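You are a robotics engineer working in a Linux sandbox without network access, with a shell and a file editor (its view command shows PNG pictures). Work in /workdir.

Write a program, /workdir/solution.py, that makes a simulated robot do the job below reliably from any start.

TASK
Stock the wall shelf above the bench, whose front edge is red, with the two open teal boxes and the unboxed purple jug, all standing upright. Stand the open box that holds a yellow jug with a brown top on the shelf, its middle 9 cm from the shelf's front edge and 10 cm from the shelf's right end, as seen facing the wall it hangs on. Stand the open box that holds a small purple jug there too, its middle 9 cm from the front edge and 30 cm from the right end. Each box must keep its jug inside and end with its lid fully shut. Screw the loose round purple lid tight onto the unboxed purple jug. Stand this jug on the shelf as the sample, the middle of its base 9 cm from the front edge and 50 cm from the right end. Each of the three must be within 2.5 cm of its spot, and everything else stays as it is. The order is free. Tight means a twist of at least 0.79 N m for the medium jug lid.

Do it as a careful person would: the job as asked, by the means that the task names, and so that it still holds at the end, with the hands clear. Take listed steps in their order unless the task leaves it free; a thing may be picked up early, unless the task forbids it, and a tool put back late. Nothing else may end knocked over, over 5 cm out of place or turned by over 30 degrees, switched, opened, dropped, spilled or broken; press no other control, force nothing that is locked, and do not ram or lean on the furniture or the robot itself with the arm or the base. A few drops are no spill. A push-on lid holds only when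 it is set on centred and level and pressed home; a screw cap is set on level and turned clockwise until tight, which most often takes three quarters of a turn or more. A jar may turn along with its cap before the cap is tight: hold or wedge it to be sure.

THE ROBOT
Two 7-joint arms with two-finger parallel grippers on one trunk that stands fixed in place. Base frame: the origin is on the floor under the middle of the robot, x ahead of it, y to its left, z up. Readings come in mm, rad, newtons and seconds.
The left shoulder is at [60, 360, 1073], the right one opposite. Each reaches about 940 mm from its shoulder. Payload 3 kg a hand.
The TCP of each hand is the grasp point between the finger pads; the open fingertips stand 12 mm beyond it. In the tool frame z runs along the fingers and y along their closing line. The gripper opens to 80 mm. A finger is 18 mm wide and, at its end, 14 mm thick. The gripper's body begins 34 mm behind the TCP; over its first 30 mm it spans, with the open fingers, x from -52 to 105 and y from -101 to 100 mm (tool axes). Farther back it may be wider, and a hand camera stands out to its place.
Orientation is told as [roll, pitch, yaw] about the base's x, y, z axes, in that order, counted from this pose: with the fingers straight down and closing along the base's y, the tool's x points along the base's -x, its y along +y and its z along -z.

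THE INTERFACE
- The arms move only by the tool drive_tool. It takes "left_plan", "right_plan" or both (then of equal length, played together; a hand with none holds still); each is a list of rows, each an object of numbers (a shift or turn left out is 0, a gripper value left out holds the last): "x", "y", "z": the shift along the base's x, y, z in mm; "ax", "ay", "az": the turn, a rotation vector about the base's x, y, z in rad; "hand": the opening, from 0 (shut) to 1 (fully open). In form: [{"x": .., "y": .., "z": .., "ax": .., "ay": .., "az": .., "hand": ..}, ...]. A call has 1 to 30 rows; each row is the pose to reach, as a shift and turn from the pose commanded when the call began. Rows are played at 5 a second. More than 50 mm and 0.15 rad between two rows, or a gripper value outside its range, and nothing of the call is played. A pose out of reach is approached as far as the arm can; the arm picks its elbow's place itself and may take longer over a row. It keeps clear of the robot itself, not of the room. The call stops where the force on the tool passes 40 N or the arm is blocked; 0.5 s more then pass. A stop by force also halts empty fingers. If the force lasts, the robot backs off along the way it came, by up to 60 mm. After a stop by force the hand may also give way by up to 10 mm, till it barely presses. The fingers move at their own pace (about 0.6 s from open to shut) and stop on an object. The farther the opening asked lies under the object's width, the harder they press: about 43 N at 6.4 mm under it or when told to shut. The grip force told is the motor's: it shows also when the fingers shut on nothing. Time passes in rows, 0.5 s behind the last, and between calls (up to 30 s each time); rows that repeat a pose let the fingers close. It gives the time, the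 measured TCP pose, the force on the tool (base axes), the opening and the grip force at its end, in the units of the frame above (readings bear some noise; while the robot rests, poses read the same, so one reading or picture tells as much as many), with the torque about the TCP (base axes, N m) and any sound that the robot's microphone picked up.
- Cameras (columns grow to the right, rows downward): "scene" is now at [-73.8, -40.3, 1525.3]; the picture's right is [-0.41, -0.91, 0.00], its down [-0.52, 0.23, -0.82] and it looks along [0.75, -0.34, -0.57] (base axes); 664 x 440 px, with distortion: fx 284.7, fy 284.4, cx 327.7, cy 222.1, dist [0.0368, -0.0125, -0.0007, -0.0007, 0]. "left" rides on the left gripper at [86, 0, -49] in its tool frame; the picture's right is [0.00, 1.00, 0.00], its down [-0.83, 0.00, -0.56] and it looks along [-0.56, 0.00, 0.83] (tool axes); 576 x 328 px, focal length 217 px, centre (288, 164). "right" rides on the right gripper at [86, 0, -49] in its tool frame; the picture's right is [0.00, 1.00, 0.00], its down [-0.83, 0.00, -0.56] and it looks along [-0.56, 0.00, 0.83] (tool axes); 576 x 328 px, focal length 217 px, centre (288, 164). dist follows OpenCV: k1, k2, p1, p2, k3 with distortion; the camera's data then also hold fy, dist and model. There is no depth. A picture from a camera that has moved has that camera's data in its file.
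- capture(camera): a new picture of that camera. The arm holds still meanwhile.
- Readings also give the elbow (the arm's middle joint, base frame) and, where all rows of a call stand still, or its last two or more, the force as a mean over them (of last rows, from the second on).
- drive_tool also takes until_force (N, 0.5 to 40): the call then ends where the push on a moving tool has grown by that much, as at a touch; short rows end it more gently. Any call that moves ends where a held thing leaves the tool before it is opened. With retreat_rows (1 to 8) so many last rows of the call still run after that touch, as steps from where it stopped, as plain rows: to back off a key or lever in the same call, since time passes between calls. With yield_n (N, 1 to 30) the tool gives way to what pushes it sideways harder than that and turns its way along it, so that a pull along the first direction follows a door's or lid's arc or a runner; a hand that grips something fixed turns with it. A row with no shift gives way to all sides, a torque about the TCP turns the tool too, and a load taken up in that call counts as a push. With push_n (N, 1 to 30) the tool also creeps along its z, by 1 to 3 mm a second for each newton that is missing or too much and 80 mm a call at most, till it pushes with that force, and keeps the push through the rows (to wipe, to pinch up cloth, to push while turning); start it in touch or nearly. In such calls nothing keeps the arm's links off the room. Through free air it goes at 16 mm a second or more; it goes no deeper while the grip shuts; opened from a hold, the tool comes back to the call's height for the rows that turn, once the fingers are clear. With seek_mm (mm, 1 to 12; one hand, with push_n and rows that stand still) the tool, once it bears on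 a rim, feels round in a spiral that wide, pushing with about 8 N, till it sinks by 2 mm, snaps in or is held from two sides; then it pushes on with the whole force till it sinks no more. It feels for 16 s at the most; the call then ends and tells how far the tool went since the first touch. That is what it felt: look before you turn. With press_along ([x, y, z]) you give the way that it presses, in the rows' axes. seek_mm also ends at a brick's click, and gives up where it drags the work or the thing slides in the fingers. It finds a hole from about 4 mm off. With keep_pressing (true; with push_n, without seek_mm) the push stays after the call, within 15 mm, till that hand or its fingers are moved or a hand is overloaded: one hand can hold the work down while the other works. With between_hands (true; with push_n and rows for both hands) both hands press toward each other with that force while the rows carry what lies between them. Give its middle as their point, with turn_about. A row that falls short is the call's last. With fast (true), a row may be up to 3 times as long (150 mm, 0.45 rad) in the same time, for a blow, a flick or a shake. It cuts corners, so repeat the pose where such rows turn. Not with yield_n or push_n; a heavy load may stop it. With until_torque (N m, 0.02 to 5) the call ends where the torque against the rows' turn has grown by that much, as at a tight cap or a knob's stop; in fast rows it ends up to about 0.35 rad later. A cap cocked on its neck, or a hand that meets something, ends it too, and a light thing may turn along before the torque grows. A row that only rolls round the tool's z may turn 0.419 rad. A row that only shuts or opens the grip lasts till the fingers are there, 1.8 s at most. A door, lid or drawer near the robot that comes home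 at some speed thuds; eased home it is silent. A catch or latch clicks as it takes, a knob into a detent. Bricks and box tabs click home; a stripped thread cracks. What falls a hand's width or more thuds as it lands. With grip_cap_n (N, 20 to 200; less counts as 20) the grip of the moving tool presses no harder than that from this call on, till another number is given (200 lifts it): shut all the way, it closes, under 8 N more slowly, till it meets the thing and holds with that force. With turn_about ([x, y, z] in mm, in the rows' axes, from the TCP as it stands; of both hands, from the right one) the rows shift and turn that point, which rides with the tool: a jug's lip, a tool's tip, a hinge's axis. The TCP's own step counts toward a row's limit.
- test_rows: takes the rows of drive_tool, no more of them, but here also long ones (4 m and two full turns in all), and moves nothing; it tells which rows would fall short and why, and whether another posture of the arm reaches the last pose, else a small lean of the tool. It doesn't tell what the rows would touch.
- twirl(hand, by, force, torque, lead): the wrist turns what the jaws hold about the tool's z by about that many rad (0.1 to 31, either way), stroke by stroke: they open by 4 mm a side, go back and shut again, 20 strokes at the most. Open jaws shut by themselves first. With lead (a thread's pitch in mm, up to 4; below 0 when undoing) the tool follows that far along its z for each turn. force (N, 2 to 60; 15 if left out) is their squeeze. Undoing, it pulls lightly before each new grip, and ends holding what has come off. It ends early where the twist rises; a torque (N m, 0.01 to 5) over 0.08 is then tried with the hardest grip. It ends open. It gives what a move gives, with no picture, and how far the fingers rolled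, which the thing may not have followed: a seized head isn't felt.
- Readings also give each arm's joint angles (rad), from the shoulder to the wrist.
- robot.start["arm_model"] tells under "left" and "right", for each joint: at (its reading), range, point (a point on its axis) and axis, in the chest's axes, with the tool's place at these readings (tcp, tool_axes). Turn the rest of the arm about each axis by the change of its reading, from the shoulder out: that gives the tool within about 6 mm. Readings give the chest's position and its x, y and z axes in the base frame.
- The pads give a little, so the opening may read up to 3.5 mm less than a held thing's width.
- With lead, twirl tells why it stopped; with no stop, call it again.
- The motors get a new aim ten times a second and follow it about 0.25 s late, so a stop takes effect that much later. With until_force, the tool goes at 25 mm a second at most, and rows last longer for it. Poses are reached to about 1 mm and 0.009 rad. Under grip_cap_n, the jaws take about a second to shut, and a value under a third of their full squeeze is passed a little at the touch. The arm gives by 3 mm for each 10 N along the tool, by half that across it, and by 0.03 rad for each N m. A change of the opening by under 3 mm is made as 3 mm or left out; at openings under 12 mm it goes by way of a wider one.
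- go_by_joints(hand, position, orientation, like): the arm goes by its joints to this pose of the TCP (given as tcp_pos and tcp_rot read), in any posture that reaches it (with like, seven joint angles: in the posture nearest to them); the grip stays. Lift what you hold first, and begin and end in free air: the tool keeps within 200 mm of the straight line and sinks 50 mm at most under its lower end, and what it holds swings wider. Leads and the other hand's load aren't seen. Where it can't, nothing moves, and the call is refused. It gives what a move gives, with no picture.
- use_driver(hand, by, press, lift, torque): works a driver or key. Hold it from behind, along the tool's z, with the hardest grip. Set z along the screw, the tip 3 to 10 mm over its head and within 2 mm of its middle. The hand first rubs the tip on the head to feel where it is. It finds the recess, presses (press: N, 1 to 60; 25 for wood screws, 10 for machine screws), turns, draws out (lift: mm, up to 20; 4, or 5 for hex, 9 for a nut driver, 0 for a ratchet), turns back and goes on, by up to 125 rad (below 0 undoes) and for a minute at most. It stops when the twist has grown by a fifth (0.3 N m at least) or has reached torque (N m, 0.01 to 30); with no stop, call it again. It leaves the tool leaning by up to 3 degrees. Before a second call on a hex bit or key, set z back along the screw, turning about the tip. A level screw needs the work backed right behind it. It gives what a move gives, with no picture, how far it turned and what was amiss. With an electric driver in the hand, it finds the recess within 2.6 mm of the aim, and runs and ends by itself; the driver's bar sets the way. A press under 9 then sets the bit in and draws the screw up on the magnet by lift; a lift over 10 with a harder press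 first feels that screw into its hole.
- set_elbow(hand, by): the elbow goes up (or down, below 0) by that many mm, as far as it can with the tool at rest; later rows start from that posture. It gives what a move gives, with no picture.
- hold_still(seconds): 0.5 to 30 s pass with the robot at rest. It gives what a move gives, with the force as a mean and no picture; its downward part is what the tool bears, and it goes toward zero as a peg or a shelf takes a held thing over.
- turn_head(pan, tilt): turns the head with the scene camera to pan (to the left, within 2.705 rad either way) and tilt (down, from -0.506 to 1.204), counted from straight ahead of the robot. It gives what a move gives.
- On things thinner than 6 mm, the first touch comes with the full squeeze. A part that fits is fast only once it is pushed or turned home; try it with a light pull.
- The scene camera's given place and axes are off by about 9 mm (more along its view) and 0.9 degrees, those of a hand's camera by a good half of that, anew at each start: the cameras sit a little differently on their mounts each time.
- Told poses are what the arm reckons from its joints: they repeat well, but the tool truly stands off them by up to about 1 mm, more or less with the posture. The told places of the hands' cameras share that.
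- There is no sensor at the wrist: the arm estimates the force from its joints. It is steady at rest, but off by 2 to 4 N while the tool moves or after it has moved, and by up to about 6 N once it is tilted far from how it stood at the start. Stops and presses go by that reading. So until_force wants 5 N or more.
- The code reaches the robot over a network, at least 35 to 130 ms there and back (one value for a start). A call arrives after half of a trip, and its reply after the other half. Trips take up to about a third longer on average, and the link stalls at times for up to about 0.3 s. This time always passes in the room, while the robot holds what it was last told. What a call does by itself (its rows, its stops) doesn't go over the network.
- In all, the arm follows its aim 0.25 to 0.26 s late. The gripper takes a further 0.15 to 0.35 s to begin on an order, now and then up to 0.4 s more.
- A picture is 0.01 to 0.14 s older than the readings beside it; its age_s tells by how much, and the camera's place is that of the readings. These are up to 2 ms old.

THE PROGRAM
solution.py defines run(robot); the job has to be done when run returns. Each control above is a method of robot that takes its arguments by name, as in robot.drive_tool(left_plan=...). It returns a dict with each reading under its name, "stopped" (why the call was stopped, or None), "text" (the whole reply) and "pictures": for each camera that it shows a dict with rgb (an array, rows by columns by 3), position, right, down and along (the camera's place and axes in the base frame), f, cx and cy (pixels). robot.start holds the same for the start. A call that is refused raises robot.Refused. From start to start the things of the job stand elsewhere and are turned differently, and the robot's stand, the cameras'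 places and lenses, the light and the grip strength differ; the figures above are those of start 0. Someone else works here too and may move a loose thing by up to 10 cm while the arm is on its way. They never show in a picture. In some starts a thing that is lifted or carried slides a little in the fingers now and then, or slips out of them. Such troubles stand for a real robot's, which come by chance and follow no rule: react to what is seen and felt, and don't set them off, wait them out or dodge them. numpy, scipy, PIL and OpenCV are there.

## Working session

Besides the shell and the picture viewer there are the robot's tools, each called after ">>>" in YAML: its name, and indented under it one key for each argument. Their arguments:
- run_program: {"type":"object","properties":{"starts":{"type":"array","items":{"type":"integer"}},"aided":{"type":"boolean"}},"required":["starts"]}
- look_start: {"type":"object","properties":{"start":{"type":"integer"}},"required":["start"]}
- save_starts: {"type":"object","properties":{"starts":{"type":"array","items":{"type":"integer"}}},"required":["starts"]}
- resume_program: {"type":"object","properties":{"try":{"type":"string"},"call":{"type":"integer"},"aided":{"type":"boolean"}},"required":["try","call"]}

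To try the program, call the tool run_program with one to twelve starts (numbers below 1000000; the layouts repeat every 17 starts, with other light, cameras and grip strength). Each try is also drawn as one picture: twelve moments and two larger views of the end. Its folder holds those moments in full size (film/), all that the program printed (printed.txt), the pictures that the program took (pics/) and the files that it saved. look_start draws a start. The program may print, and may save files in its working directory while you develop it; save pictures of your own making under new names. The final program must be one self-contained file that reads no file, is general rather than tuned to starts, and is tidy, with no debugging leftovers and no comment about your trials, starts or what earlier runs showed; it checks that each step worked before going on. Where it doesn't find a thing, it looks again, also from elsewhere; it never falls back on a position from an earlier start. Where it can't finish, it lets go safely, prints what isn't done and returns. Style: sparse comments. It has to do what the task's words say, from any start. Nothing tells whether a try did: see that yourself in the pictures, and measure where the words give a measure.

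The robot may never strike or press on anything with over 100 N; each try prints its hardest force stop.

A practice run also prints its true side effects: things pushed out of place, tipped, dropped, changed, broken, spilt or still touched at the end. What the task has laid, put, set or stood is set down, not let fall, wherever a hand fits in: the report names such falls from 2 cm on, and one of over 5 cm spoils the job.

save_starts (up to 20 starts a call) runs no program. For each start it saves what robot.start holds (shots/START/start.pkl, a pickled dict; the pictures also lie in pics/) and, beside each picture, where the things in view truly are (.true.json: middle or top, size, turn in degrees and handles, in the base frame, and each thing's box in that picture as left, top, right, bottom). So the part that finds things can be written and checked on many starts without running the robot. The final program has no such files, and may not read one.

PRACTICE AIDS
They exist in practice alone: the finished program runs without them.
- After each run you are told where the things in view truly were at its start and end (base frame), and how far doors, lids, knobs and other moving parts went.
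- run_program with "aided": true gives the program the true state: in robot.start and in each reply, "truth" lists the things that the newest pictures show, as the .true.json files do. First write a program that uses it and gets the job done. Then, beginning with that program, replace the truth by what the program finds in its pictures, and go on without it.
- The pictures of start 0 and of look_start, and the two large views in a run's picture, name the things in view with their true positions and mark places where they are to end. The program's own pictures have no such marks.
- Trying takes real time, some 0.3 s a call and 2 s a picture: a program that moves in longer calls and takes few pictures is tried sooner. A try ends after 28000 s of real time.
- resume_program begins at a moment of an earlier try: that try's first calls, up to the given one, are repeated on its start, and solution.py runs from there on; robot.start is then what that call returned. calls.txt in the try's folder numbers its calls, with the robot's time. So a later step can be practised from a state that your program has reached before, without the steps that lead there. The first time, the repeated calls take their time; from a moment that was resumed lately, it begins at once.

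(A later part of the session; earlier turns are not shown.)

>>> run_program:
  starts: [3,4,10,11,12,13,14,15,16,17]
  aided: true

```text
start 3: the program ran to its end; ended at 307 s after 194 calls; force stops 0; side effects: none; picture: runs/014_start3/film.png
truly, at the start (base frame, mm): small jug box middle [680.0, -300.0, 916.0], turned -180.0 degrees; display shelf top [695.0, -655.0, 1200.0], turned 90.0 degrees; small jug box lid middle [680.0, -388.0, 1053.0], turned to 133.7 degrees (shut 0.0, open 170.0); small jug box middle [420.0, -300.0, 916.0], turned -180.0 degrees; small jug box lid middle [420.0, -388.0, 1053.0], turned to 133.7 degrees (shut 0.0, open 170.0); medium vacuum jug middle [611.0, -143.0, 907.0], turned -180.0 degrees
truly, at the end (base frame, mm): small jug box middle [574.0, -630.0, 1296.0], turned 179.0 degrees; small jug box lid middle [574.0, -629.0, 1391.0], turned to -0.0 degrees (shut 0.0, open 170.0); small jug box middle [375.0, -630.0, 1296.0], turned 179.0 degrees; small jug box lid middle [375.0, -629.0, 1391.0], turned to -0.0 degrees (shut 0.0, open 170.0); medium vacuum jug middle [774.0, -619.0, 1287.0], turned 91.0 degrees; small jug lid middle [391.0, -630.0, 1348.0], turned 179.0 degrees; small vacuum jug middle [374.0, -630.0, 1278.0], turned 179.0 degrees; small jug lid middle [589.0, -631.0, 1348.0], turned 179.0 degrees; small vacuum jug middle [573.0, -630.0, 1278.0], turned 179.0 degrees
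truly, parts that move: small jug box lid turns from 0 (shut) to 170 (open) degrees: 133.7 at the start, 133.7 to 133.7 on the way, 133.7 at the end; small jug box lid turns from 0 (shut) to 170 (open) degrees: 133.7 at the start, 133.5 to 133.7 on the way, 133.5 at the end; shopping basket right handle turns from 90 (shut) to -12 (open) degrees: 90 at the start, 90 to 90 on the way, 90 at the end; small jug box lid turns from 0 (shut) to 170 (open) degrees: 132.9 at the start, 132.9 to 132.9 on the way, 132.9 at the end; small jug box lid turns from 0 (shut) to 170 (open) degrees: 132.8 at the start, 132.8 to 132.8 on the way, 132.8 at the end; small jug box lid turns from 0 (shut) to 170 (open) degrees: 132.8 at the start, 132.8 to 132.8 on the way, 132.8 at the end; small jug box lid turns from 0 (shut) to 170 (open) degrees: 132.7 at the start, 132.7 to 132.7 on the way, 132.7 at the end; small jug box lid turns from 0 (shut) to 170 (open) degrees: 132.5 at the start, 132.5 to 132.5 on the way, 132.5 at the end
twists [0.76, 0.9, 0.92, 1.16, 0.98, 1.16, 1.16, 1.27] 27.9
jug down [-0.64254387 -0.22072931 -0.5       ]
box down [-0.3  0.2 -1.3]
box down [ 0.1  0.4 -0.4]

start 4: the program ran to its end; ended at 309 s after 197 calls; force stops 0; side effects: none; picture: runs/014_start4/film.png
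truly, at the start (base frame, mm): small jug box middle [680.0, -350.0, 916.0], turned 180.0 degrees; display shelf top [695.0, -705.0, 1200.0], turned 90.0 degrees; small jug box lid middle [680.0, -438.0, 1053.0], turned to 133.7 degrees (shut 0.0, open 170.0); small jug box middle [420.0, -350.0, 916.0], turned 180.0 degrees; small jug box lid middle [420.0, -438.0, 1053.0], turned to 133.7 degrees (shut 0.0, open 170.0); medium vacuum jug middle [622.0, -178.0, 907.0], turned -180.0 degrees
truly, at the end (base frame, mm): small jug box middle [574.0, -681.0, 1296.0], turned 180.0 degrees; small jug box lid middle [574.0, -680.0, 1391.0], turned to -0.0 degrees (shut 0.0, open 170.0); small jug box middle [375.0, -680.0, 1296.0], turned 179.0 degrees; small jug box lid middle [375.0, -679.0, 1391.0], turned to -0.0 degrees (shut 0.0, open 170.0); medium vacuum jug middle [773.0, -669.0, 1287.0], turned 98.0 degrees; small jug lid middle [390.0, -680.0, 1348.0], turned 179.0 degrees; small vacuum jug middle [374.0, -680.0, 1278.0], turned 179.0 degrees; small jug lid middle [589.0, -681.0, 1348.0], turned 180.0 degrees; small vacuum jug middle [573.0, -681.0, 1278.0], turned 180.0 degrees
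truly, parts that move: small jug box lid turns from 0 (shut) to 170 (open) degrees: 133.7 at the start, 133.7 to 133.7 on the way, 133.7 at the end; small jug box lid turns from 0 (shut) to 170 (open) degrees: 133.7 at the start, 133.7 to 133.7 on the way, 133.7 at the end; shopping basket right handle turns from 90 (shut) to -12 (open) degrees: 90 at the start, 90 to 90 on the way, 90 at the end; small jug box lid turns from 0 (shut) to 170 (open) degrees: 133.3 at the start, 133.3 to 133.3 on the way, 133.3 at the end; small jug box lid turns from 0 (shut) to 170 (open) degrees: 133.2 at the start, 133.2 to 133.2 on the way, 133.2 at the end; small jug box lid turns from 0 (shut) to 170 (open) degrees: 133 at the start, 133 to 133 on the way, 133 at the end; small jug box lid turns from 0 (shut) to 170 (open) degrees: 132.9 at the start, 132.9 to 132.9 on the way, 132.9 at the end; small jug box lid turns from 0 (shut) to 170 (open) degrees: 132.7 at the start, 132.7 to 132.7 on the way, 132.7 at the end
   MOVED 37.9 jug [ 638. -178.  820.] [38. 46.  0.] -1.0 hands at [ -0.  -0. 226.] [-208.  578.  430.]
   MOVED 43.4 jug [ 676. -132.  820.] [12. 14.  0.] 1.0 hands at [  0.   0. 226.] [-246.  532.  430.]
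   ! 98.1 attempt>cap_jug>seat_cap ['the right tool went since the first touch: [2.8, 2.1, -8.4]', 'stopped in row 3 (right hand): it sank and bears again, or is held from two sides; the commanded pose is now t']
   MOVED 129.5 cap [ 627. -100. 1000.] [ 8.  4. -1.] 0.0 hands at [ 3.  2. 50.] [-25.  71. -82.]
twists [0.42, 0.96, 1.17, 1.24] 28.6
jug down [-0.24254387  0.27927069  0.2       ]
box down [-0.1  0.3 -0.3]
box down [-0.2  0.7  0.1]

start 10: the program ran to its end; ended at 310 s after 190 calls; force stops 0; side effects: none; picture: runs/014_start10/film.png
truly, at the start (base frame, mm): small jug box middle [680.0, -300.0, 916.0], turned -180.0 degrees; display shelf top [695.0, -655.0, 1200.0], turned 90.0 degrees; small jug box lid middle [680.0, -388.0, 1053.0], turned to 133.7 degrees (shut 0.0, open 170.0); small jug box middle [420.0, -300.0, 916.0], turned -180.0 degrees; small jug box lid middle [420.0, -388.0, 1053.0], turned to 133.7 degrees (shut 0.0, open 170.0); medium vacuum jug middle [598.0, -106.0, 907.0], turned -180.0 degrees
truly, at the end (base frame, mm): small jug box middle [575.0, -630.0, 1296.0], turned 180.0 degrees; small jug box lid middle [575.0, -629.0, 1391.0], turned to -0.0 degrees (shut 0.0, open 170.0); small jug box middle [376.0, -631.0, 1296.0], turned 180.0 degrees; small jug box lid middle [376.0, -629.0, 1391.0], turned to -0.0 degrees (shut 0.0, open 170.0); medium vacuum jug middle [773.0, -620.0, 1287.0], turned 93.0 degrees; small jug lid middle [391.0, -631.0, 1348.0], turned 180.0 degrees; small vacuum jug middle [375.0, -631.0, 1278.0], turned 180.0 degrees; small jug lid middle [590.0, -630.0, 1348.0], turned 180.0 degrees; small vacuum jug middle [574.0, -630.0, 1278.0], turned 180.0 degrees
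truly, parts that move: small jug box lid turns from 0 (shut) to 170 (open) degrees: 133.7 at the start, 133.7 to 133.7 on the way, 133.7 at the end; small jug box lid turns from 0 (shut) to 170 (open) degrees: 133.7 at the start, 133.4 to 133.7 on the way, 133.4 at the end; shopping basket right handle turns from 90 (shut) to -12 (open) degrees: 90 at the start, 90 to 90 on the way, 90 at the end; small jug box lid turns from 0 (shut) to 170 (open) degrees: 133.3 at the start, 133.3 to 133.3 on the way, 133.3 at the end; small jug box lid turns from 0 (shut) to 170 (open) degrees: 133.2 at the start, 133.2 to 133.2 on the way, 133.2 at the end; small jug box lid turns from 0 (shut) to 170 (open) degrees: 133 at the start, 133 to 133 on the way, 133 at the end; small jug box lid turns from 0 (shut) to 170 (open) degrees: 132.9 at the start, 132.9 to 132.9 on the way, 132.9 at the end; small jug box lid turns from 0 (shut) to 170 (open) degrees: 132.7 at the start, 132.7 to 132.7 on the way, 132.7 at the end
twists [0.73, 0.77, 0.83, 0.94, 1.05, 1.22] 28.0
jug down [-0.64254387 -0.62072931  0.5       ]
box down [ 0.6  0.5 -0.6]
box down [ 0.6  0.9 -0.6]

start 11: the program ran to its end; ended at 307 s after 198 calls; force stops 0; side effects: none; picture: runs/014_start11/film.png
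truly, at the start (base frame, mm): small jug box middle [680.0, -350.0, 916.0], turned 180.0 degrees; display shelf top [695.0, -705.0, 1200.0], turned 90.0 degrees; small jug box lid middle [680.0, -438.0, 1053.0], turned to 133.7 degrees (shut 0.0, open 170.0); small jug box middle [420.0, -350.0, 916.0], turned 180.0 degrees; small jug box lid middle [420.0, -438.0, 1053.0], turned to 133.7 degrees (shut 0.0, open 170.0); medium vacuum jug middle [640.0, -196.0, 907.0], turned -180.0 degrees
truly, at the end (base frame, mm): small jug box middle [575.0, -679.0, 1296.0], turned 180.0 degrees; small jug box lid middle [575.0, -678.0, 1391.0], turned to -0.0 degrees (shut 0.0, open 170.0); small jug box middle [375.0, -680.0, 1296.0], turned 180.0 degrees; small jug box lid middle [375.0, -678.0, 1391.0], turned to -0.0 degrees (shut 0.0, open 170.0); medium vacuum jug middle [774.0, -668.0, 1287.0], turned 95.0 degrees; small jug lid middle [391.0, -680.0, 1348.0], turned 180.0 degrees; small vacuum jug middle [375.0, -680.0, 1278.0], turned 180.0 degrees; small jug lid middle [591.0, -679.0, 1348.0], turned 180.0 degrees; small vacuum jug middle [574.0, -679.0, 1278.0], turned 180.0 degrees
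truly, parts that move: small jug box lid turns from 0 (shut) to 170 (open) degrees: 133.7 at the start, 132.5 to 133.7 on the way, 132.5 at the end; small jug box lid turns from 0 (shut) to 170 (open) degrees: 133.7 at the start, 133.7 to 133.7 on the way, 133.7 at the end; shopping basket right handle turns from 90 (shut) to -12 (open) degrees: 90 at the start, 90 to 90 on the way, 90 at the end; small jug box lid turns from 0 (shut) to 170 (open) degrees: 132.4 at the start, 132.4 to 132.4 on the way, 132.4 at the end; small jug box lid turns from 0 (shut) to 170 (open) degrees: 132.4 at the start, 132.4 to 132.4 on the way, 132.4 at the end; small jug box lid turns from 0 (shut) to 170 (open) degrees: 132.2 at the start, 132.2 to 132.2 on the way, 132.2 at the end; small jug box lid turns from 0 (shut) to 170 (open) degrees: 132.1 at the start, 132.1 to 132.1 on the way, 132.1 at the end; small jug box lid turns from 0 (shut) to 170 (open) degrees: 131.9 at the start, 131.9 to 131.9 on the way, 131.9 at the end
   MOVED 68.5 jug [ 640. -119.  820.] [ 63. -47.   0.] 4.0 hands at [ -0.   0. 285.] [-210.  519.  430.]
   ! 88.7 attempt>cap_jug>seat_cap ['the right tool went since the first touch: [-0.8, -1.5, -8.5]', 'stopped in row 3 (right hand): it sank and bears again, or is held from two sides; the commanded pose is now t']
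twists [0.73, 0.79, 1.02, 1.05, 1.04, 1.09, 0.98, 1.15, 1.15, 1.22] 32.5
jug down [-0.74254387  0.17927069 -1.1       ]
box down [-0.1  0.2 -1.2]
box down [-0.2  0.5 -0.4]

start 12: the program ran to its end; ended at 296 s after 194 calls; force stops 0; side effects: none; picture: runs/014_start12/film.png
truly, at the start (base frame, mm): small jug box middle [680.0, -200.0, 916.0], turned -180.0 degrees; display shelf top [695.0, -555.0, 1200.0], turned 90.0 degrees; small jug box lid middle [680.0, -288.0, 1053.0], turned to 133.7 degrees (shut 0.0, open 170.0); small jug box middle [420.0, -200.0, 916.0], turned -180.0 degrees; small jug box lid middle [420.0, -288.0, 1053.0], turned to 133.7 degrees (shut 0.0, open 170.0); medium vacuum jug middle [646.0, -57.0, 907.0], turned -180.0 degrees
truly, at the end (base frame, mm): small jug box middle [574.0, -531.0, 1296.0], turned 179.0 degrees; display shelf top [695.0, -555.0, 1200.0], turned 90.0 degrees; small jug box lid middle [574.0, -530.0, 1391.0], turned to -0.0 degrees (shut 0.0, open 170.0); small jug box middle [375.0, -530.0, 1296.0], turned 180.0 degrees; small jug box lid middle [375.0, -528.0, 1391.0], turned to -0.0 degrees (shut 0.0, open 170.0); medium vacuum jug middle [775.0, -519.0, 1287.0], turned 92.0 degrees; small jug lid middle [390.0, -530.0, 1348.0], turned 180.0 degrees; small vacuum jug middle [374.0, -529.0, 1278.0], turned 180.0 degrees; small jug lid middle [589.0, -531.0, 1348.0], turned 179.0 degrees; small vacuum jug middle [573.0, -531.0, 1278.0], turned 179.0 degrees
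truly, parts that move: small jug box lid turns from 0 (shut) to 170 (open) degrees: 133.7 at the start, 133.2 to 133.7 on the way, 133.2 at the end; small jug box lid turns from 0 (shut) to 170 (open) degrees: 133.7 at the start, 133.7 to 133.7 on the way, 133.7 at the end; shopping basket right handle turns from 90 (shut) to -12 (open) degrees: 90 at the start, 90 to 90 on the way, 90 at the end; small jug box lid turns from 0 (shut) to 170 (open) degrees: 133.2 at the start, 133.2 to 133.2 on the way, 133.2 at the end; small jug box lid turns from 0 (shut) to 170 (open) degrees: 133.2 at the start, 133.2 to 133.2 on the way, 133.2 at the end; small jug box lid turns from 0 (shut) to 170 (open) degrees: 133 at the start, 133 to 133 on the way, 133 at the end; small jug box lid turns from 0 (shut) to 170 (open) degrees: 132.9 at the start, 132.9 to 132.9 on the way, 132.9 at the end; small jug box lid turns from 0 (shut) to 170 (open) degrees: 132.9 at the start, 132.9 to 132.9 on the way, 132.9 at the end
twists [0.66, 0.68, 0.91, 0.89, 1.09, 1.1, 1.23] 37.7
jug down [0.15745613 0.57927069 0.3       ]
box down [-0.2  0.1 -0.4]
box down [ 0.4 -0.1 -0.1]

start 13: the program ran to its end; ended at 298 s after 192 calls; force stops 0; side effects: none; picture: runs/014_start13/film.png
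truly, at the start (base frame, mm): small jug box middle [680.0, -350.0, 916.0], turned 180.0 degrees; display shelf top [695.0, -705.0, 1200.0], turned 90.0 degrees; small jug box lid middle [680.0, -438.0, 1053.0], turned to 133.7 degrees (shut 0.0, open 170.0); small jug box middle [420.0, -350.0, 916.0], turned 180.0 degrees; small jug box lid middle [420.0, -438.0, 1053.0], turned to 133.7 degrees (shut 0.0, open 170.0); medium vacuum jug middle [615.0, -200.0, 907.0], turned -180.0 degrees
truly, at the end (base frame, mm): small jug box middle [574.0, -680.0, 1296.0], turned 179.0 degrees; small jug box lid middle [574.0, -679.0, 1391.0], turned to -0.0 degrees (shut 0.0, open 170.0); small jug box middle [375.0, -680.0, 1296.0], turned 180.0 degrees; small jug box lid middle [375.0, -679.0, 1391.0], turned to -0.0 degrees (shut 0.0, open 170.0); medium vacuum jug middle [774.0, -670.0, 1287.0], turned 93.0 degrees; small jug lid middle [391.0, -680.0, 1348.0], turned 180.0 degrees; small vacuum jug middle [374.0, -680.0, 1278.0], turned 180.0 degrees; small jug lid middle [590.0, -680.0, 1348.0], turned 179.0 degrees; small vacuum jug middle [573.0, -680.0, 1278.0], turned 179.0 degrees
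truly, parts that move: small jug box lid turns from 0 (shut) to 170 (open) degrees: 133.7 at the start, 133.2 to 133.7 on the way, 133.2 at the end; small jug box lid turns from 0 (shut) to 170 (open) degrees: 133.7 at the start, 133.6 to 133.7 on the way, 133.6 at the end; shopping basket right handle turns from 90 (shut) to -12 (open) degrees: 90 at the start, 90 to 90 on the way, 90 at the end; small jug box lid turns from 0 (shut) to 170 (open) degrees: 133.1 at the start, 133.1 to 133.1 on the way, 133.1 at the end; small jug box lid turns from 0 (shut) to 170 (open) degrees: 133 at the start, 133 to 133 on the way, 133 at the end; small jug box lid turns from 0 (shut) to 170 (open) degrees: 132.9 at the start, 132.8 to 132.9 on the way, 132.8 at the end; small jug box lid turns from 0 (shut) to 170 (open) degrees: 132.7 at the start, 132.7 to 132.7 on the way, 132.7 at the end; small jug box lid turns from 0 (shut) to 170 (open) degrees: 132.6 at the start, 132.6 to 132.6 on the way, 132.6 at the end
twists [0.7, 0.93, 1.0, 1.08, 1.12, 1.21] 40.0
jug down [-0.84254387 -0.32072931  0.1       ]
box down [ 0.   0.5 -0.1]
box down [-0.2 -0.2 -0.4]

start 14: the program ran to its end; ended at 295 s after 190 calls; force stops 0; side effects: none; picture: runs/014_start14/film.png
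truly, at the start (base frame, mm): small jug box middle [680.0, -300.0, 916.0], turned -180.0 degrees; display shelf top [695.0, -655.0, 1200.0], turned 90.0 degrees; small jug box lid middle [680.0, -388.0, 1053.0], turned to 133.7 degrees (shut 0.0, open 170.0); small jug box middle [420.0, -300.0, 916.0], turned -180.0 degrees; small jug box lid middle [420.0, -388.0, 1053.0], turned to 133.7 degrees (shut 0.0, open 170.0); medium vacuum jug middle [587.0, -181.0, 907.0], turned -180.0 degrees
truly, at the end (base frame, mm): small jug box middle [574.0, -630.0, 1296.0], turned 180.0 degrees; small jug box lid middle [574.0, -629.0, 1391.0], turned to -0.0 degrees (shut 0.0, open 170.0); small jug box middle [374.0, -630.0, 1296.0], turned 179.0 degrees; small jug box lid middle [374.0, -629.0, 1391.0], turned to -0.0 degrees (shut 0.0, open 170.0); medium vacuum jug middle [776.0, -619.0, 1287.0], turned 92.0 degrees; small jug lid middle [389.0, -631.0, 1348.0], turned 179.0 degrees; small vacuum jug middle [373.0, -631.0, 1278.0], turned 179.0 degrees; small jug lid middle [590.0, -630.0, 1348.0], turned 180.0 degrees; small vacuum jug middle [573.0, -630.0, 1278.0], turned 180.0 degrees
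truly, parts that move: small jug box lid turns from 0 (shut) to 170 (open) degrees: 133.7 at the start, 133.7 to 133.7 on the way, 133.7 at the end; small jug box lid turns from 0 (shut) to 170 (open) degrees: 133.7 at the start, 133.7 to 133.7 on the way, 133.7 at the end; shopping basket right handle turns from 90 (shut) to -12 (open) degrees: 90 at the start, 90 to 90 on the way, 90 at the end; small jug box lid turns from 0 (shut) to 170 (open) degrees: 133.2 at the start, 133.2 to 133.2 on the way, 133.2 at the end; small jug box lid turns from 0 (shut) to 170 (open) degrees: 133.1 at the start, 133.1 to 133.1 on the way, 133.1 at the end; small jug box lid turns from 0 (shut) to 170 (open) degrees: 133.1 at the start, 133.1 to 133.1 on the way, 133.1 at the end; small jug box lid turns from 0 (shut) to 170 (open) degrees: 133 at the start, 133 to 133 on the way, 133 at the end; small jug box lid turns from 0 (shut) to 170 (open) degrees: 132.8 at the start, 132.8 to 132.8 on the way, 132.8 at the end
twists [0.9, 1.1, 1.11, 1.23] 32.7
jug down [ 0.35745613 -0.32072931  0.6       ]
box down [-0.1  0.   0.1]
box down [ 0.4  0.4 -0.7]

start 15: the program ran to its end; ended at 321 s after 198 calls; force stops 0; side effects: none; picture: runs/014_start15/film.png
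truly, at the start (base frame, mm): small jug box middle [680.0, -300.0, 916.0], turned -180.0 degrees; display shelf top [695.0, -655.0, 1200.0], turned 90.0 degrees; small jug box lid middle [680.0, -388.0, 1053.0], turned to 133.7 degrees (shut 0.0, open 170.0); small jug box middle [420.0, -300.0, 916.0], turned -180.0 degrees; small jug box lid middle [420.0, -388.0, 1053.0], turned to 133.7 degrees (shut 0.0, open 170.0); medium vacuum jug middle [609.0, -136.0, 907.0], turned -180.0 degrees
truly, at the end (base frame, mm): small jug box middle [575.0, -629.0, 1296.0], turned 180.0 degrees; small jug box lid middle [575.0, -628.0, 1391.0], turned to -0.0 degrees (shut 0.0, open 170.0); small jug box middle [375.0, -630.0, 1296.0], turned 180.0 degrees; small jug box lid middle [375.0, -629.0, 1391.0], turned to -0.0 degrees (shut 0.0, open 170.0); medium vacuum jug middle [776.0, -619.0, 1287.0], turned 88.0 degrees; small jug lid middle [391.0, -630.0, 1348.0], turned 180.0 degrees; small vacuum jug middle [374.0, -630.0, 1278.0], turned 180.0 degrees; small jug lid middle [591.0, -629.0, 1348.0], turned 180.0 degrees; small vacuum jug middle [575.0, -629.0, 1278.0], turned 180.0 degrees
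truly, parts that move: small jug box lid turns from 0 (shut) to 170 (open) degrees: 133.7 at the start, 133.1 to 133.7 on the way, 133.1 at the end; small jug box lid turns from 0 (shut) to 170 (open) degrees: 133.7 at the start, 133.3 to 133.7 on the way, 133.3 at the end; shopping basket right handle turns from 90 (shut) to -12 (open) degrees: 90 at the start, 90 to 90 on the way, 90 at the end; small jug box lid turns from 0 (shut) to 170 (open) degrees: 133 at the start, 133 to 133 on the way, 133 at the end; small jug box lid turns from 0 (shut) to 170 (open) degrees: 132.8 at the start, 132.8 to 132.8 on the way, 132.8 at the end; small jug box lid turns from 0 (shut) to 170 (open) degrees: 132.7 at the start, 132.7 to 132.7 on the way, 132.7 at the end; small jug box lid turns from 0 (shut) to 170 (open) degrees: 132.5 at the start, 132.5 to 132.5 on the way, 132.5 at the end; small jug box lid turns from 0 (shut) to 170 (open) degrees: 132.4 at the start, 132.4 to 132.4 on the way, 132.4 at the end
   ! 97.1 attempt>cap_jug>seat_cap ['the right tool went since the first touch: [-0.6, -1.3, -8.3]', 'stopped in row 3 (right hand): it sank and bears again, or is held from two sides; the commanded pose is now t']
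twists [0.76, 1.0, 1.03, 1.01, 0.89, 0.99, 1.11, 1.15, 1.29] 29.3
   MOVED 166.2 cap [639. -80. 999.] [-6. -1.  0.] 0.0 hands at [-45.  16.  46.] [-209.  480.  251.]
jug down [-0.14254387 -0.62072931  0.1       ]
box down [ 0.   0.7 -0.5]
box down [ 0.5  0.4 -0.2]

start 16: the program ran to its end; ended at 311 s after 200 calls; force stops 0; side effects: none; picture: runs/014_start16/film.png
truly, at the start (base frame, mm): small jug box middle [680.0, -200.0, 916.0], turned -180.0 degrees; display shelf top [695.0, -555.0, 1200.0], turned 90.0 degrees; small jug box lid middle [680.0, -288.0, 1053.0], turned to 133.7 degrees (shut 0.0, open 170.0); small jug box middle [420.0, -200.0, 916.0], turned -180.0 degrees; small jug box lid middle [420.0, -288.0, 1053.0], turned to 133.7 degrees (shut 0.0, open 170.0); medium vacuum jug middle [635.0, -51.0, 907.0], turned -180.0 degrees
truly, at the end (base frame, mm): small jug box middle [574.0, -530.0, 1296.0], turned 180.0 degrees; display shelf top [695.0, -555.0, 1200.0], turned 90.0 degrees; small jug box lid middle [574.0, -529.0, 1391.0], turned to -0.0 degrees (shut 0.0, open 170.0); small jug box middle [374.0, -531.0, 1296.0], turned 180.0 degrees; small jug box lid middle [374.0, -529.0, 1391.0], turned to -0.0 degrees (shut 0.0, open 170.0); medium vacuum jug middle [775.0, -518.0, 1287.0], turned 93.0 degrees; small jug lid middle [389.0, -531.0, 1348.0], turned 180.0 degrees; small vacuum jug middle [373.0, -531.0, 1278.0], turned 180.0 degrees; small jug lid middle [590.0, -530.0, 1348.0], turned 180.0 degrees; small vacuum jug middle [574.0, -530.0, 1278.0], turned 180.0 degrees
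truly, parts that move: small jug box lid turns from 0 (shut) to 170 (open) degrees: 133.7 at the start, 133.7 to 133.7 on the way, 133.7 at the end; small jug box lid turns from 0 (shut) to 170 (open) degrees: 133.7 at the start, 133.6 to 133.7 on the way, 133.6 at the end; shopping basket right handle turns from 90 (shut) to -12 (open) degrees: 90 at the start, 90 to 90 on the way, 90 at the end; small jug box lid turns from 0 (shut) to 170 (open) degrees: 132.9 at the start, 132.9 to 132.9 on the way, 132.9 at the end; small jug box lid turns from 0 (shut) to 170 (open) degrees: 132.9 at the start, 132.9 to 132.9 on the way, 132.9 at the end; small jug box lid turns from 0 (shut) to 170 (open) degrees: 132.7 at the start, 132.7 to 132.7 on the way, 132.7 at the end; small jug box lid turns from 0 (shut) to 170 (open) degrees: 132.6 at the start, 132.6 to 132.6 on the way, 132.6 at the end; small jug box lid turns from 0 (shut) to 170 (open) degrees: 132.6 at the start, 132.6 to 132.6 on the way, 132.6 at the end
twists [0.55, 0.6, 0.71, 0.7, 0.77, 0.89, 0.86, 1.01, 1.13, 1.17, 1.19] 27.5
jug down [0.25745613 0.07927069 0.4       ]
box down [0.  0.2 0.2]
box down [ 0.5  1.2 -0.2]

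start 17: the program ran to its end; ended at 308 s after 197 calls; force stops 0; side effects: none; picture: runs/014_start17/film.png
truly, at the start (base frame, mm): small jug box middle [680.0, -200.0, 916.0], turned 180.0 degrees; display shelf top [695.0, -555.0, 1200.0], turned 90.0 degrees; small jug box lid middle [680.0, -288.0, 1053.0], turned to 133.7 degrees (shut 0.0, open 170.0); small jug box middle [420.0, -200.0, 916.0], turned 180.0 degrees; small jug box lid middle [420.0, -288.0, 1053.0], turned to 133.7 degrees (shut 0.0, open 170.0); medium vacuum jug middle [612.0, -34.0, 907.0], turned -180.0 degrees
truly, at the end (base frame, mm): small jug box middle [577.0, -529.0, 1296.0], turned -180.0 degrees; display shelf top [695.0, -555.0, 1200.0], turned 90.0 degrees; small jug box lid middle [577.0, -528.0, 1391.0], turned to -0.0 degrees (shut 0.0, open 170.0); small jug box middle [375.0, -529.0, 1296.0], turned 180.0 degrees; small jug box lid middle [375.0, -528.0, 1391.0], turned to -0.0 degrees (shut 0.0, open 170.0); medium vacuum jug middle [776.0, -519.0, 1287.0], turned 90.0 degrees; small jug lid middle [391.0, -529.0, 1348.0], turned 180.0 degrees; small vacuum jug middle [374.0, -529.0, 1278.0], turned 180.0 degrees; small jug lid middle [592.0, -529.0, 1348.0], turned -180.0 degrees; small vacuum jug middle [576.0, -529.0, 1278.0], turned -180.0 degrees
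truly, parts that move: small jug box lid turns from 0 (shut) to 170 (open) degrees: 133.7 at the start, 133.7 to 133.7 on the way, 133.7 at the end; small jug box lid turns from 0 (shut) to 170 (open) degrees: 133.7 at the start, 133.7 to 133.7 on the way, 133.7 at the end; shopping basket right handle turns from 90 (shut) to -12 (open) degrees: 90 at the start, 90 to 90 on the way, 90 at the end; small jug box lid turns from 0 (shut) to 170 (open) degrees: 132.1 at the start, 132.1 to 132.1 on the way, 132.1 at the end; small jug box lid turns from 0 (shut) to 170 (open) degrees: 132 at the start, 132 to 132 on the way, 132 at the end; small jug box lid turns from 0 (shut) to 170 (open) degrees: 131.8 at the start, 131.8 to 131.8 on the way, 131.8 at the end; small jug box lid turns from 0 (shut) to 170 (open) degrees: 131.7 at the start, 131.7 to 131.7 on the way, 131.7 at the end; small jug box lid turns from 0 (shut) to 170 (open) degrees: 131.5 at the start, 131.5 to 131.5 on the way, 131.5 at the end
   ! 96.3 attempt>cap_jug>seat_cap ['the right tool went since the first touch: [-1.4, -2.0, -8.9]', 'stopped in row 3 (right hand): it sank and bears again, or is held from two sides; the commanded pose is now t']
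twists [0.63, 0.76, 0.75, 0.86, 1.02, 1.18, 1.24] 42.8
jug down [-0.54254387 -0.62072931 -0.6       ]
box down [0.1 0.8 0.4]
box down [ 0.6  0.4 -0.3]
```

```bash
cd /workdir; ls; ls dev; wc -l dev/*.py; cat dev/p_core.py
```

```text
dev
pics
runs
shots
solution.py
start0
summ.py
base.py
cam.py
clr.py
e1.py
e2.py
e3.py
e4.py
e5.py
e6.py
e7.py
fake.py
kin.py
p_core.py
p_dbg.py
p_job.py
p_stub.py
p_truth.py
s1.py
s2.py
s3.py
s4.py
s5.py
s6.py
sheet.py
show.py
slides.py
turns.py
   55 dev/base.py
   19 dev/cam.py
   21 dev/clr.py
   15 dev/e1.py
   35 dev/e2.py
   30 dev/e3.py
   38 dev/e4.py
   96 dev/e5.py
   46 dev/e6.py
   10 dev/e7.py
   13 dev/fake.py
   70 dev/kin.py
  175 dev/p_core.py
   17 dev/p_dbg.py
  386 dev/p_job.py
   36 dev/p_stub.py
   17 dev/p_truth.py
   27 dev/s1.py
   27 dev/s2.py
   21 dev/s3.py
   27 dev/s4.py
   19 dev/s5.py
   19 dev/s6.py
   11 dev/sheet.py
    9 dev/show.py
   14 dev/slides.py
   12 dev/turns.py
 1265 total
import cv2
import numpy as np
from scipy.ndimage import map_coordinates
from scipy.optimize import least_squares
from scipy.spatial.transform import Rotation as Rot

UP = np.array([0.0, 0.0, 1.0])
DOWNWARD = np.diag([-1.0, 1.0, -1.0])


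BOX = np.array([147.0, 105.0, 193.0])
JUG_HEIGHT, CAPPED_HEIGHT, HANDLE_REACH = 175.0, 179.0, 75.0
CAP_HEIGHT, CAP_RADIUS = 16.0, 36.0
SHELF_DEPTH, SHELF_LIP = 220.0, 20.0
SET_BACK = 90.0
SPOTS = {"jug": 500.0, "purple": 300.0, "yellow": 100.0}
TIGHT = 0.79


class Failed(Exception):
    pass


class Pose:
    """A place and a heading; for a box also the angle of its lid."""

    def __init__(self, pos, yaw=0.0, lid=0.0):
        self.pos, self.yaw, self.lid = np.array(pos, float), yaw, lid

    def at(self, *local):
        return self.pos + spin(self.yaw) @ local


def unit(v):
    return np.asarray(v, float) / np.linalg.norm(v)


def heading(deg):
    return np.array([np.cos(np.radians(deg)), np.sin(np.radians(deg)), 0.0])


def bearing(v):
    return np.degrees(np.arctan2(v[1], v[0]))


def wrap(deg):
    return (deg + 180) % 360 - 180


def spin(deg):
    return Rot.from_euler("z", deg, degrees=True).as_matrix()


def turn_between(a, b):
    return Rot.from_matrix(b @ a.T).as_rotvec()


def tool(tilt, yaw, roll=0):
    """Fingers leaning by tilt from straight down toward the heading yaw; degrees."""
    return Rot.from_euler("zyz", [roll, -tilt, yaw], degrees=True).as_matrix() @ DOWNWARD


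class Arm:
    def __init__(self, robot, side, readings):
        self.robot, self.side, self.readings = robot, side, readings
        self.model = robot.start["arm_model"][side]
        self.chest = np.array(robot.start["chest position"], float)
        self.low, self.high = np.array(self.model["range"]).T
        self.axes = np.array([unit(a) for a in self.model["axis"]])
        self.shoulder = self.chest + self.model["point"][0]

    def read(self, name):
        return np.array(self.readings[f"{self.side}_{name}"], float)

    @property
    def pos(self):
        return self.read("tcp_pos")

    @property
    def rot(self):
        return Rot.from_euler("xyz", self.read("tcp_rot")).as_matrix() @ DOWNWARD

    @property
    def width(self):
        return float(self.read("gripper_width"))

    def call(self, name, **args):
        try:
            reply = getattr(self.robot, name)(**args)
        except self.robot.Refused as refusal:
            raise Failed(f"{name} was refused: {refusal}")
        self.readings.update(reply)
        return reply

    def chain(self, q):
        turns = Rot.from_rotvec(self.axes * (q - self.model["at"])[:, None]).as_matrix()
        rot, shift, points, axes = np.eye(3), self.chest, [], []
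        for point, axis, turn in zip(self.model["point"], self.axes, turns):
            points.append(rot @ point + shift)
            axes.append(rot @ axis)
            rot, shift = rot @ turn, points[-1] - rot @ turn @ point
        return (np.array(points), np.array(axes), rot @ self.model["tcp"] + shift,
                rot @ np.transpose(self.model["tool_axes"]))

    def solve(self, pos, rot, seed):
        """Joint angles for a pose, kept near the seed and off their limits; None if there are none."""
        q, inverse_weights = np.array(seed, float), np.array([1, 3, 0.3, 3, 1, 3, 1])
        for step in range(60):
            points, axes, tcp, frame = self.chain(q)
            miss = np.r_[(pos - tcp) / 300, turn_between(frame, rot)]
            if step > 12 and np.linalg.norm(miss) < 1e-3:
                return q
            jacobian = np.vstack([np.cross(axes, tcp - points).T / 300, axes.T])
            spread = jacobian.T * inverse_weights[:, None]
            pull = 0.3 * (seed - q) * (step < 12)
            change = pull + spread @ np.linalg.solve(jacobian @ spread + 1e-3 * np.eye(6), miss - jacobian @ pull)
            q = np.clip(q + change * min(1, 0.3 / np.abs(change).max()), self.low + 0.15, self.high - 0.15)
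        return None

    def posture(self, pos, rot, lean=0.0):
        """Joint angles with the elbow up; lean swings it to the side."""
        sign = self.axes[0][2]
        swing = sign * np.radians(bearing(pos - 200 * rot[:, 2] - self.shoulder))
        seed = np.array([swing + lean, 0.3, -lean, 1.6, 0.0, 1.0, 0.0])
        axes, frame = self.chain(seed)[1::2]
        level = Rot.from_rotvec(np.cross(frame[:, 2], rot[:, 2])).as_matrix() @ frame
        roll = turn_between(level, rot) @ rot[:, 2] * (axes[6] @ frame[:, 2])
        middle = (self.low[6] + self.high[6]) / 2
        seed[6] = middle + np.radians(wrap(np.degrees(roll - middle)))
        q = self.solve(pos, rot, seed)
        return q if q is not None and abs(q[2] + lean) < 0.6 else None

    def jump(self, pos, rot, lean=0.0):
        """Goes by the joints, in hops so short that the way is known."""
        now, goal = self.read("joint angles"), self.posture(pos, rot, lean)
        if goal is None:
            raise Failed(f"the {self.side} arm has no posture for {np.round(pos)}")
        hops = int(np.abs(goal - now)[:6].max() / 0.9) + 1
        for part in np.arange(1, hops + 1) / hops:
            q = now + (goal - now) * part
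            place, frame = (pos, rot) if part == 1 else self.chain(q)[2:]
            angles = Rot.from_matrix(frame @ DOWNWARD).as_euler("xyz")
            stopped = self.call("go_by_joints", hand=self.side, position=place.tolist(),
                                orientation=angles.tolist(), like=q.tolist())["stopped"]
            if stopped:
                raise Failed(f"the {self.side} arm was stopped: {stopped}")

    def drive(self, *poses, step=30, turn=0.12, opening=None, **options):
        """Straight moves through (position, orientation) pairs; returns why they stopped, if they did."""
        path = [(self.pos, self.rot)]
        for pos, rot in poses:
            start, frame = path[-1]
            swing = np.zeros(3) if rot is None else turn_between(frame, rot)
            count = int(np.ceil(max(1, np.linalg.norm(pos - start) / step, np.linalg.norm(swing) / turn)))
            for part in np.arange(1, count + 1) / count:
                path.append((start + (pos - start) * part, Rot.from_rotvec(swing * part).as_matrix() @ frame))
        for first in range(0, len(path) - 1, 30):
            start, frame = path[first]
            rows = [dict(zip(("x", "y", "z", "ax", "ay", "az"), np.r_[pos - start, turn_between(frame, rot)].tolist()))
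                    for pos, rot in path[first + 1:first + 31]]
            if opening is not None:
                rows[0]["hand"] = opening / 80
            stopped = self.call("drive_tool", **{self.side + "_plan": rows}, **options)["stopped"]
            if stopped:
                return stopped
        return None

    def move(self, *poses, **options):
        stopped = self.drive(*poses, **options)
        if stopped:
            raise Failed(f"the {self.side} arm was stopped: {stopped}")

    def grip(self, opening, **options):
        self.call("drive_tool", **{self.side + "_plan": [{"hand": opening / 80}] * 3}, **options)
        return self.width
```

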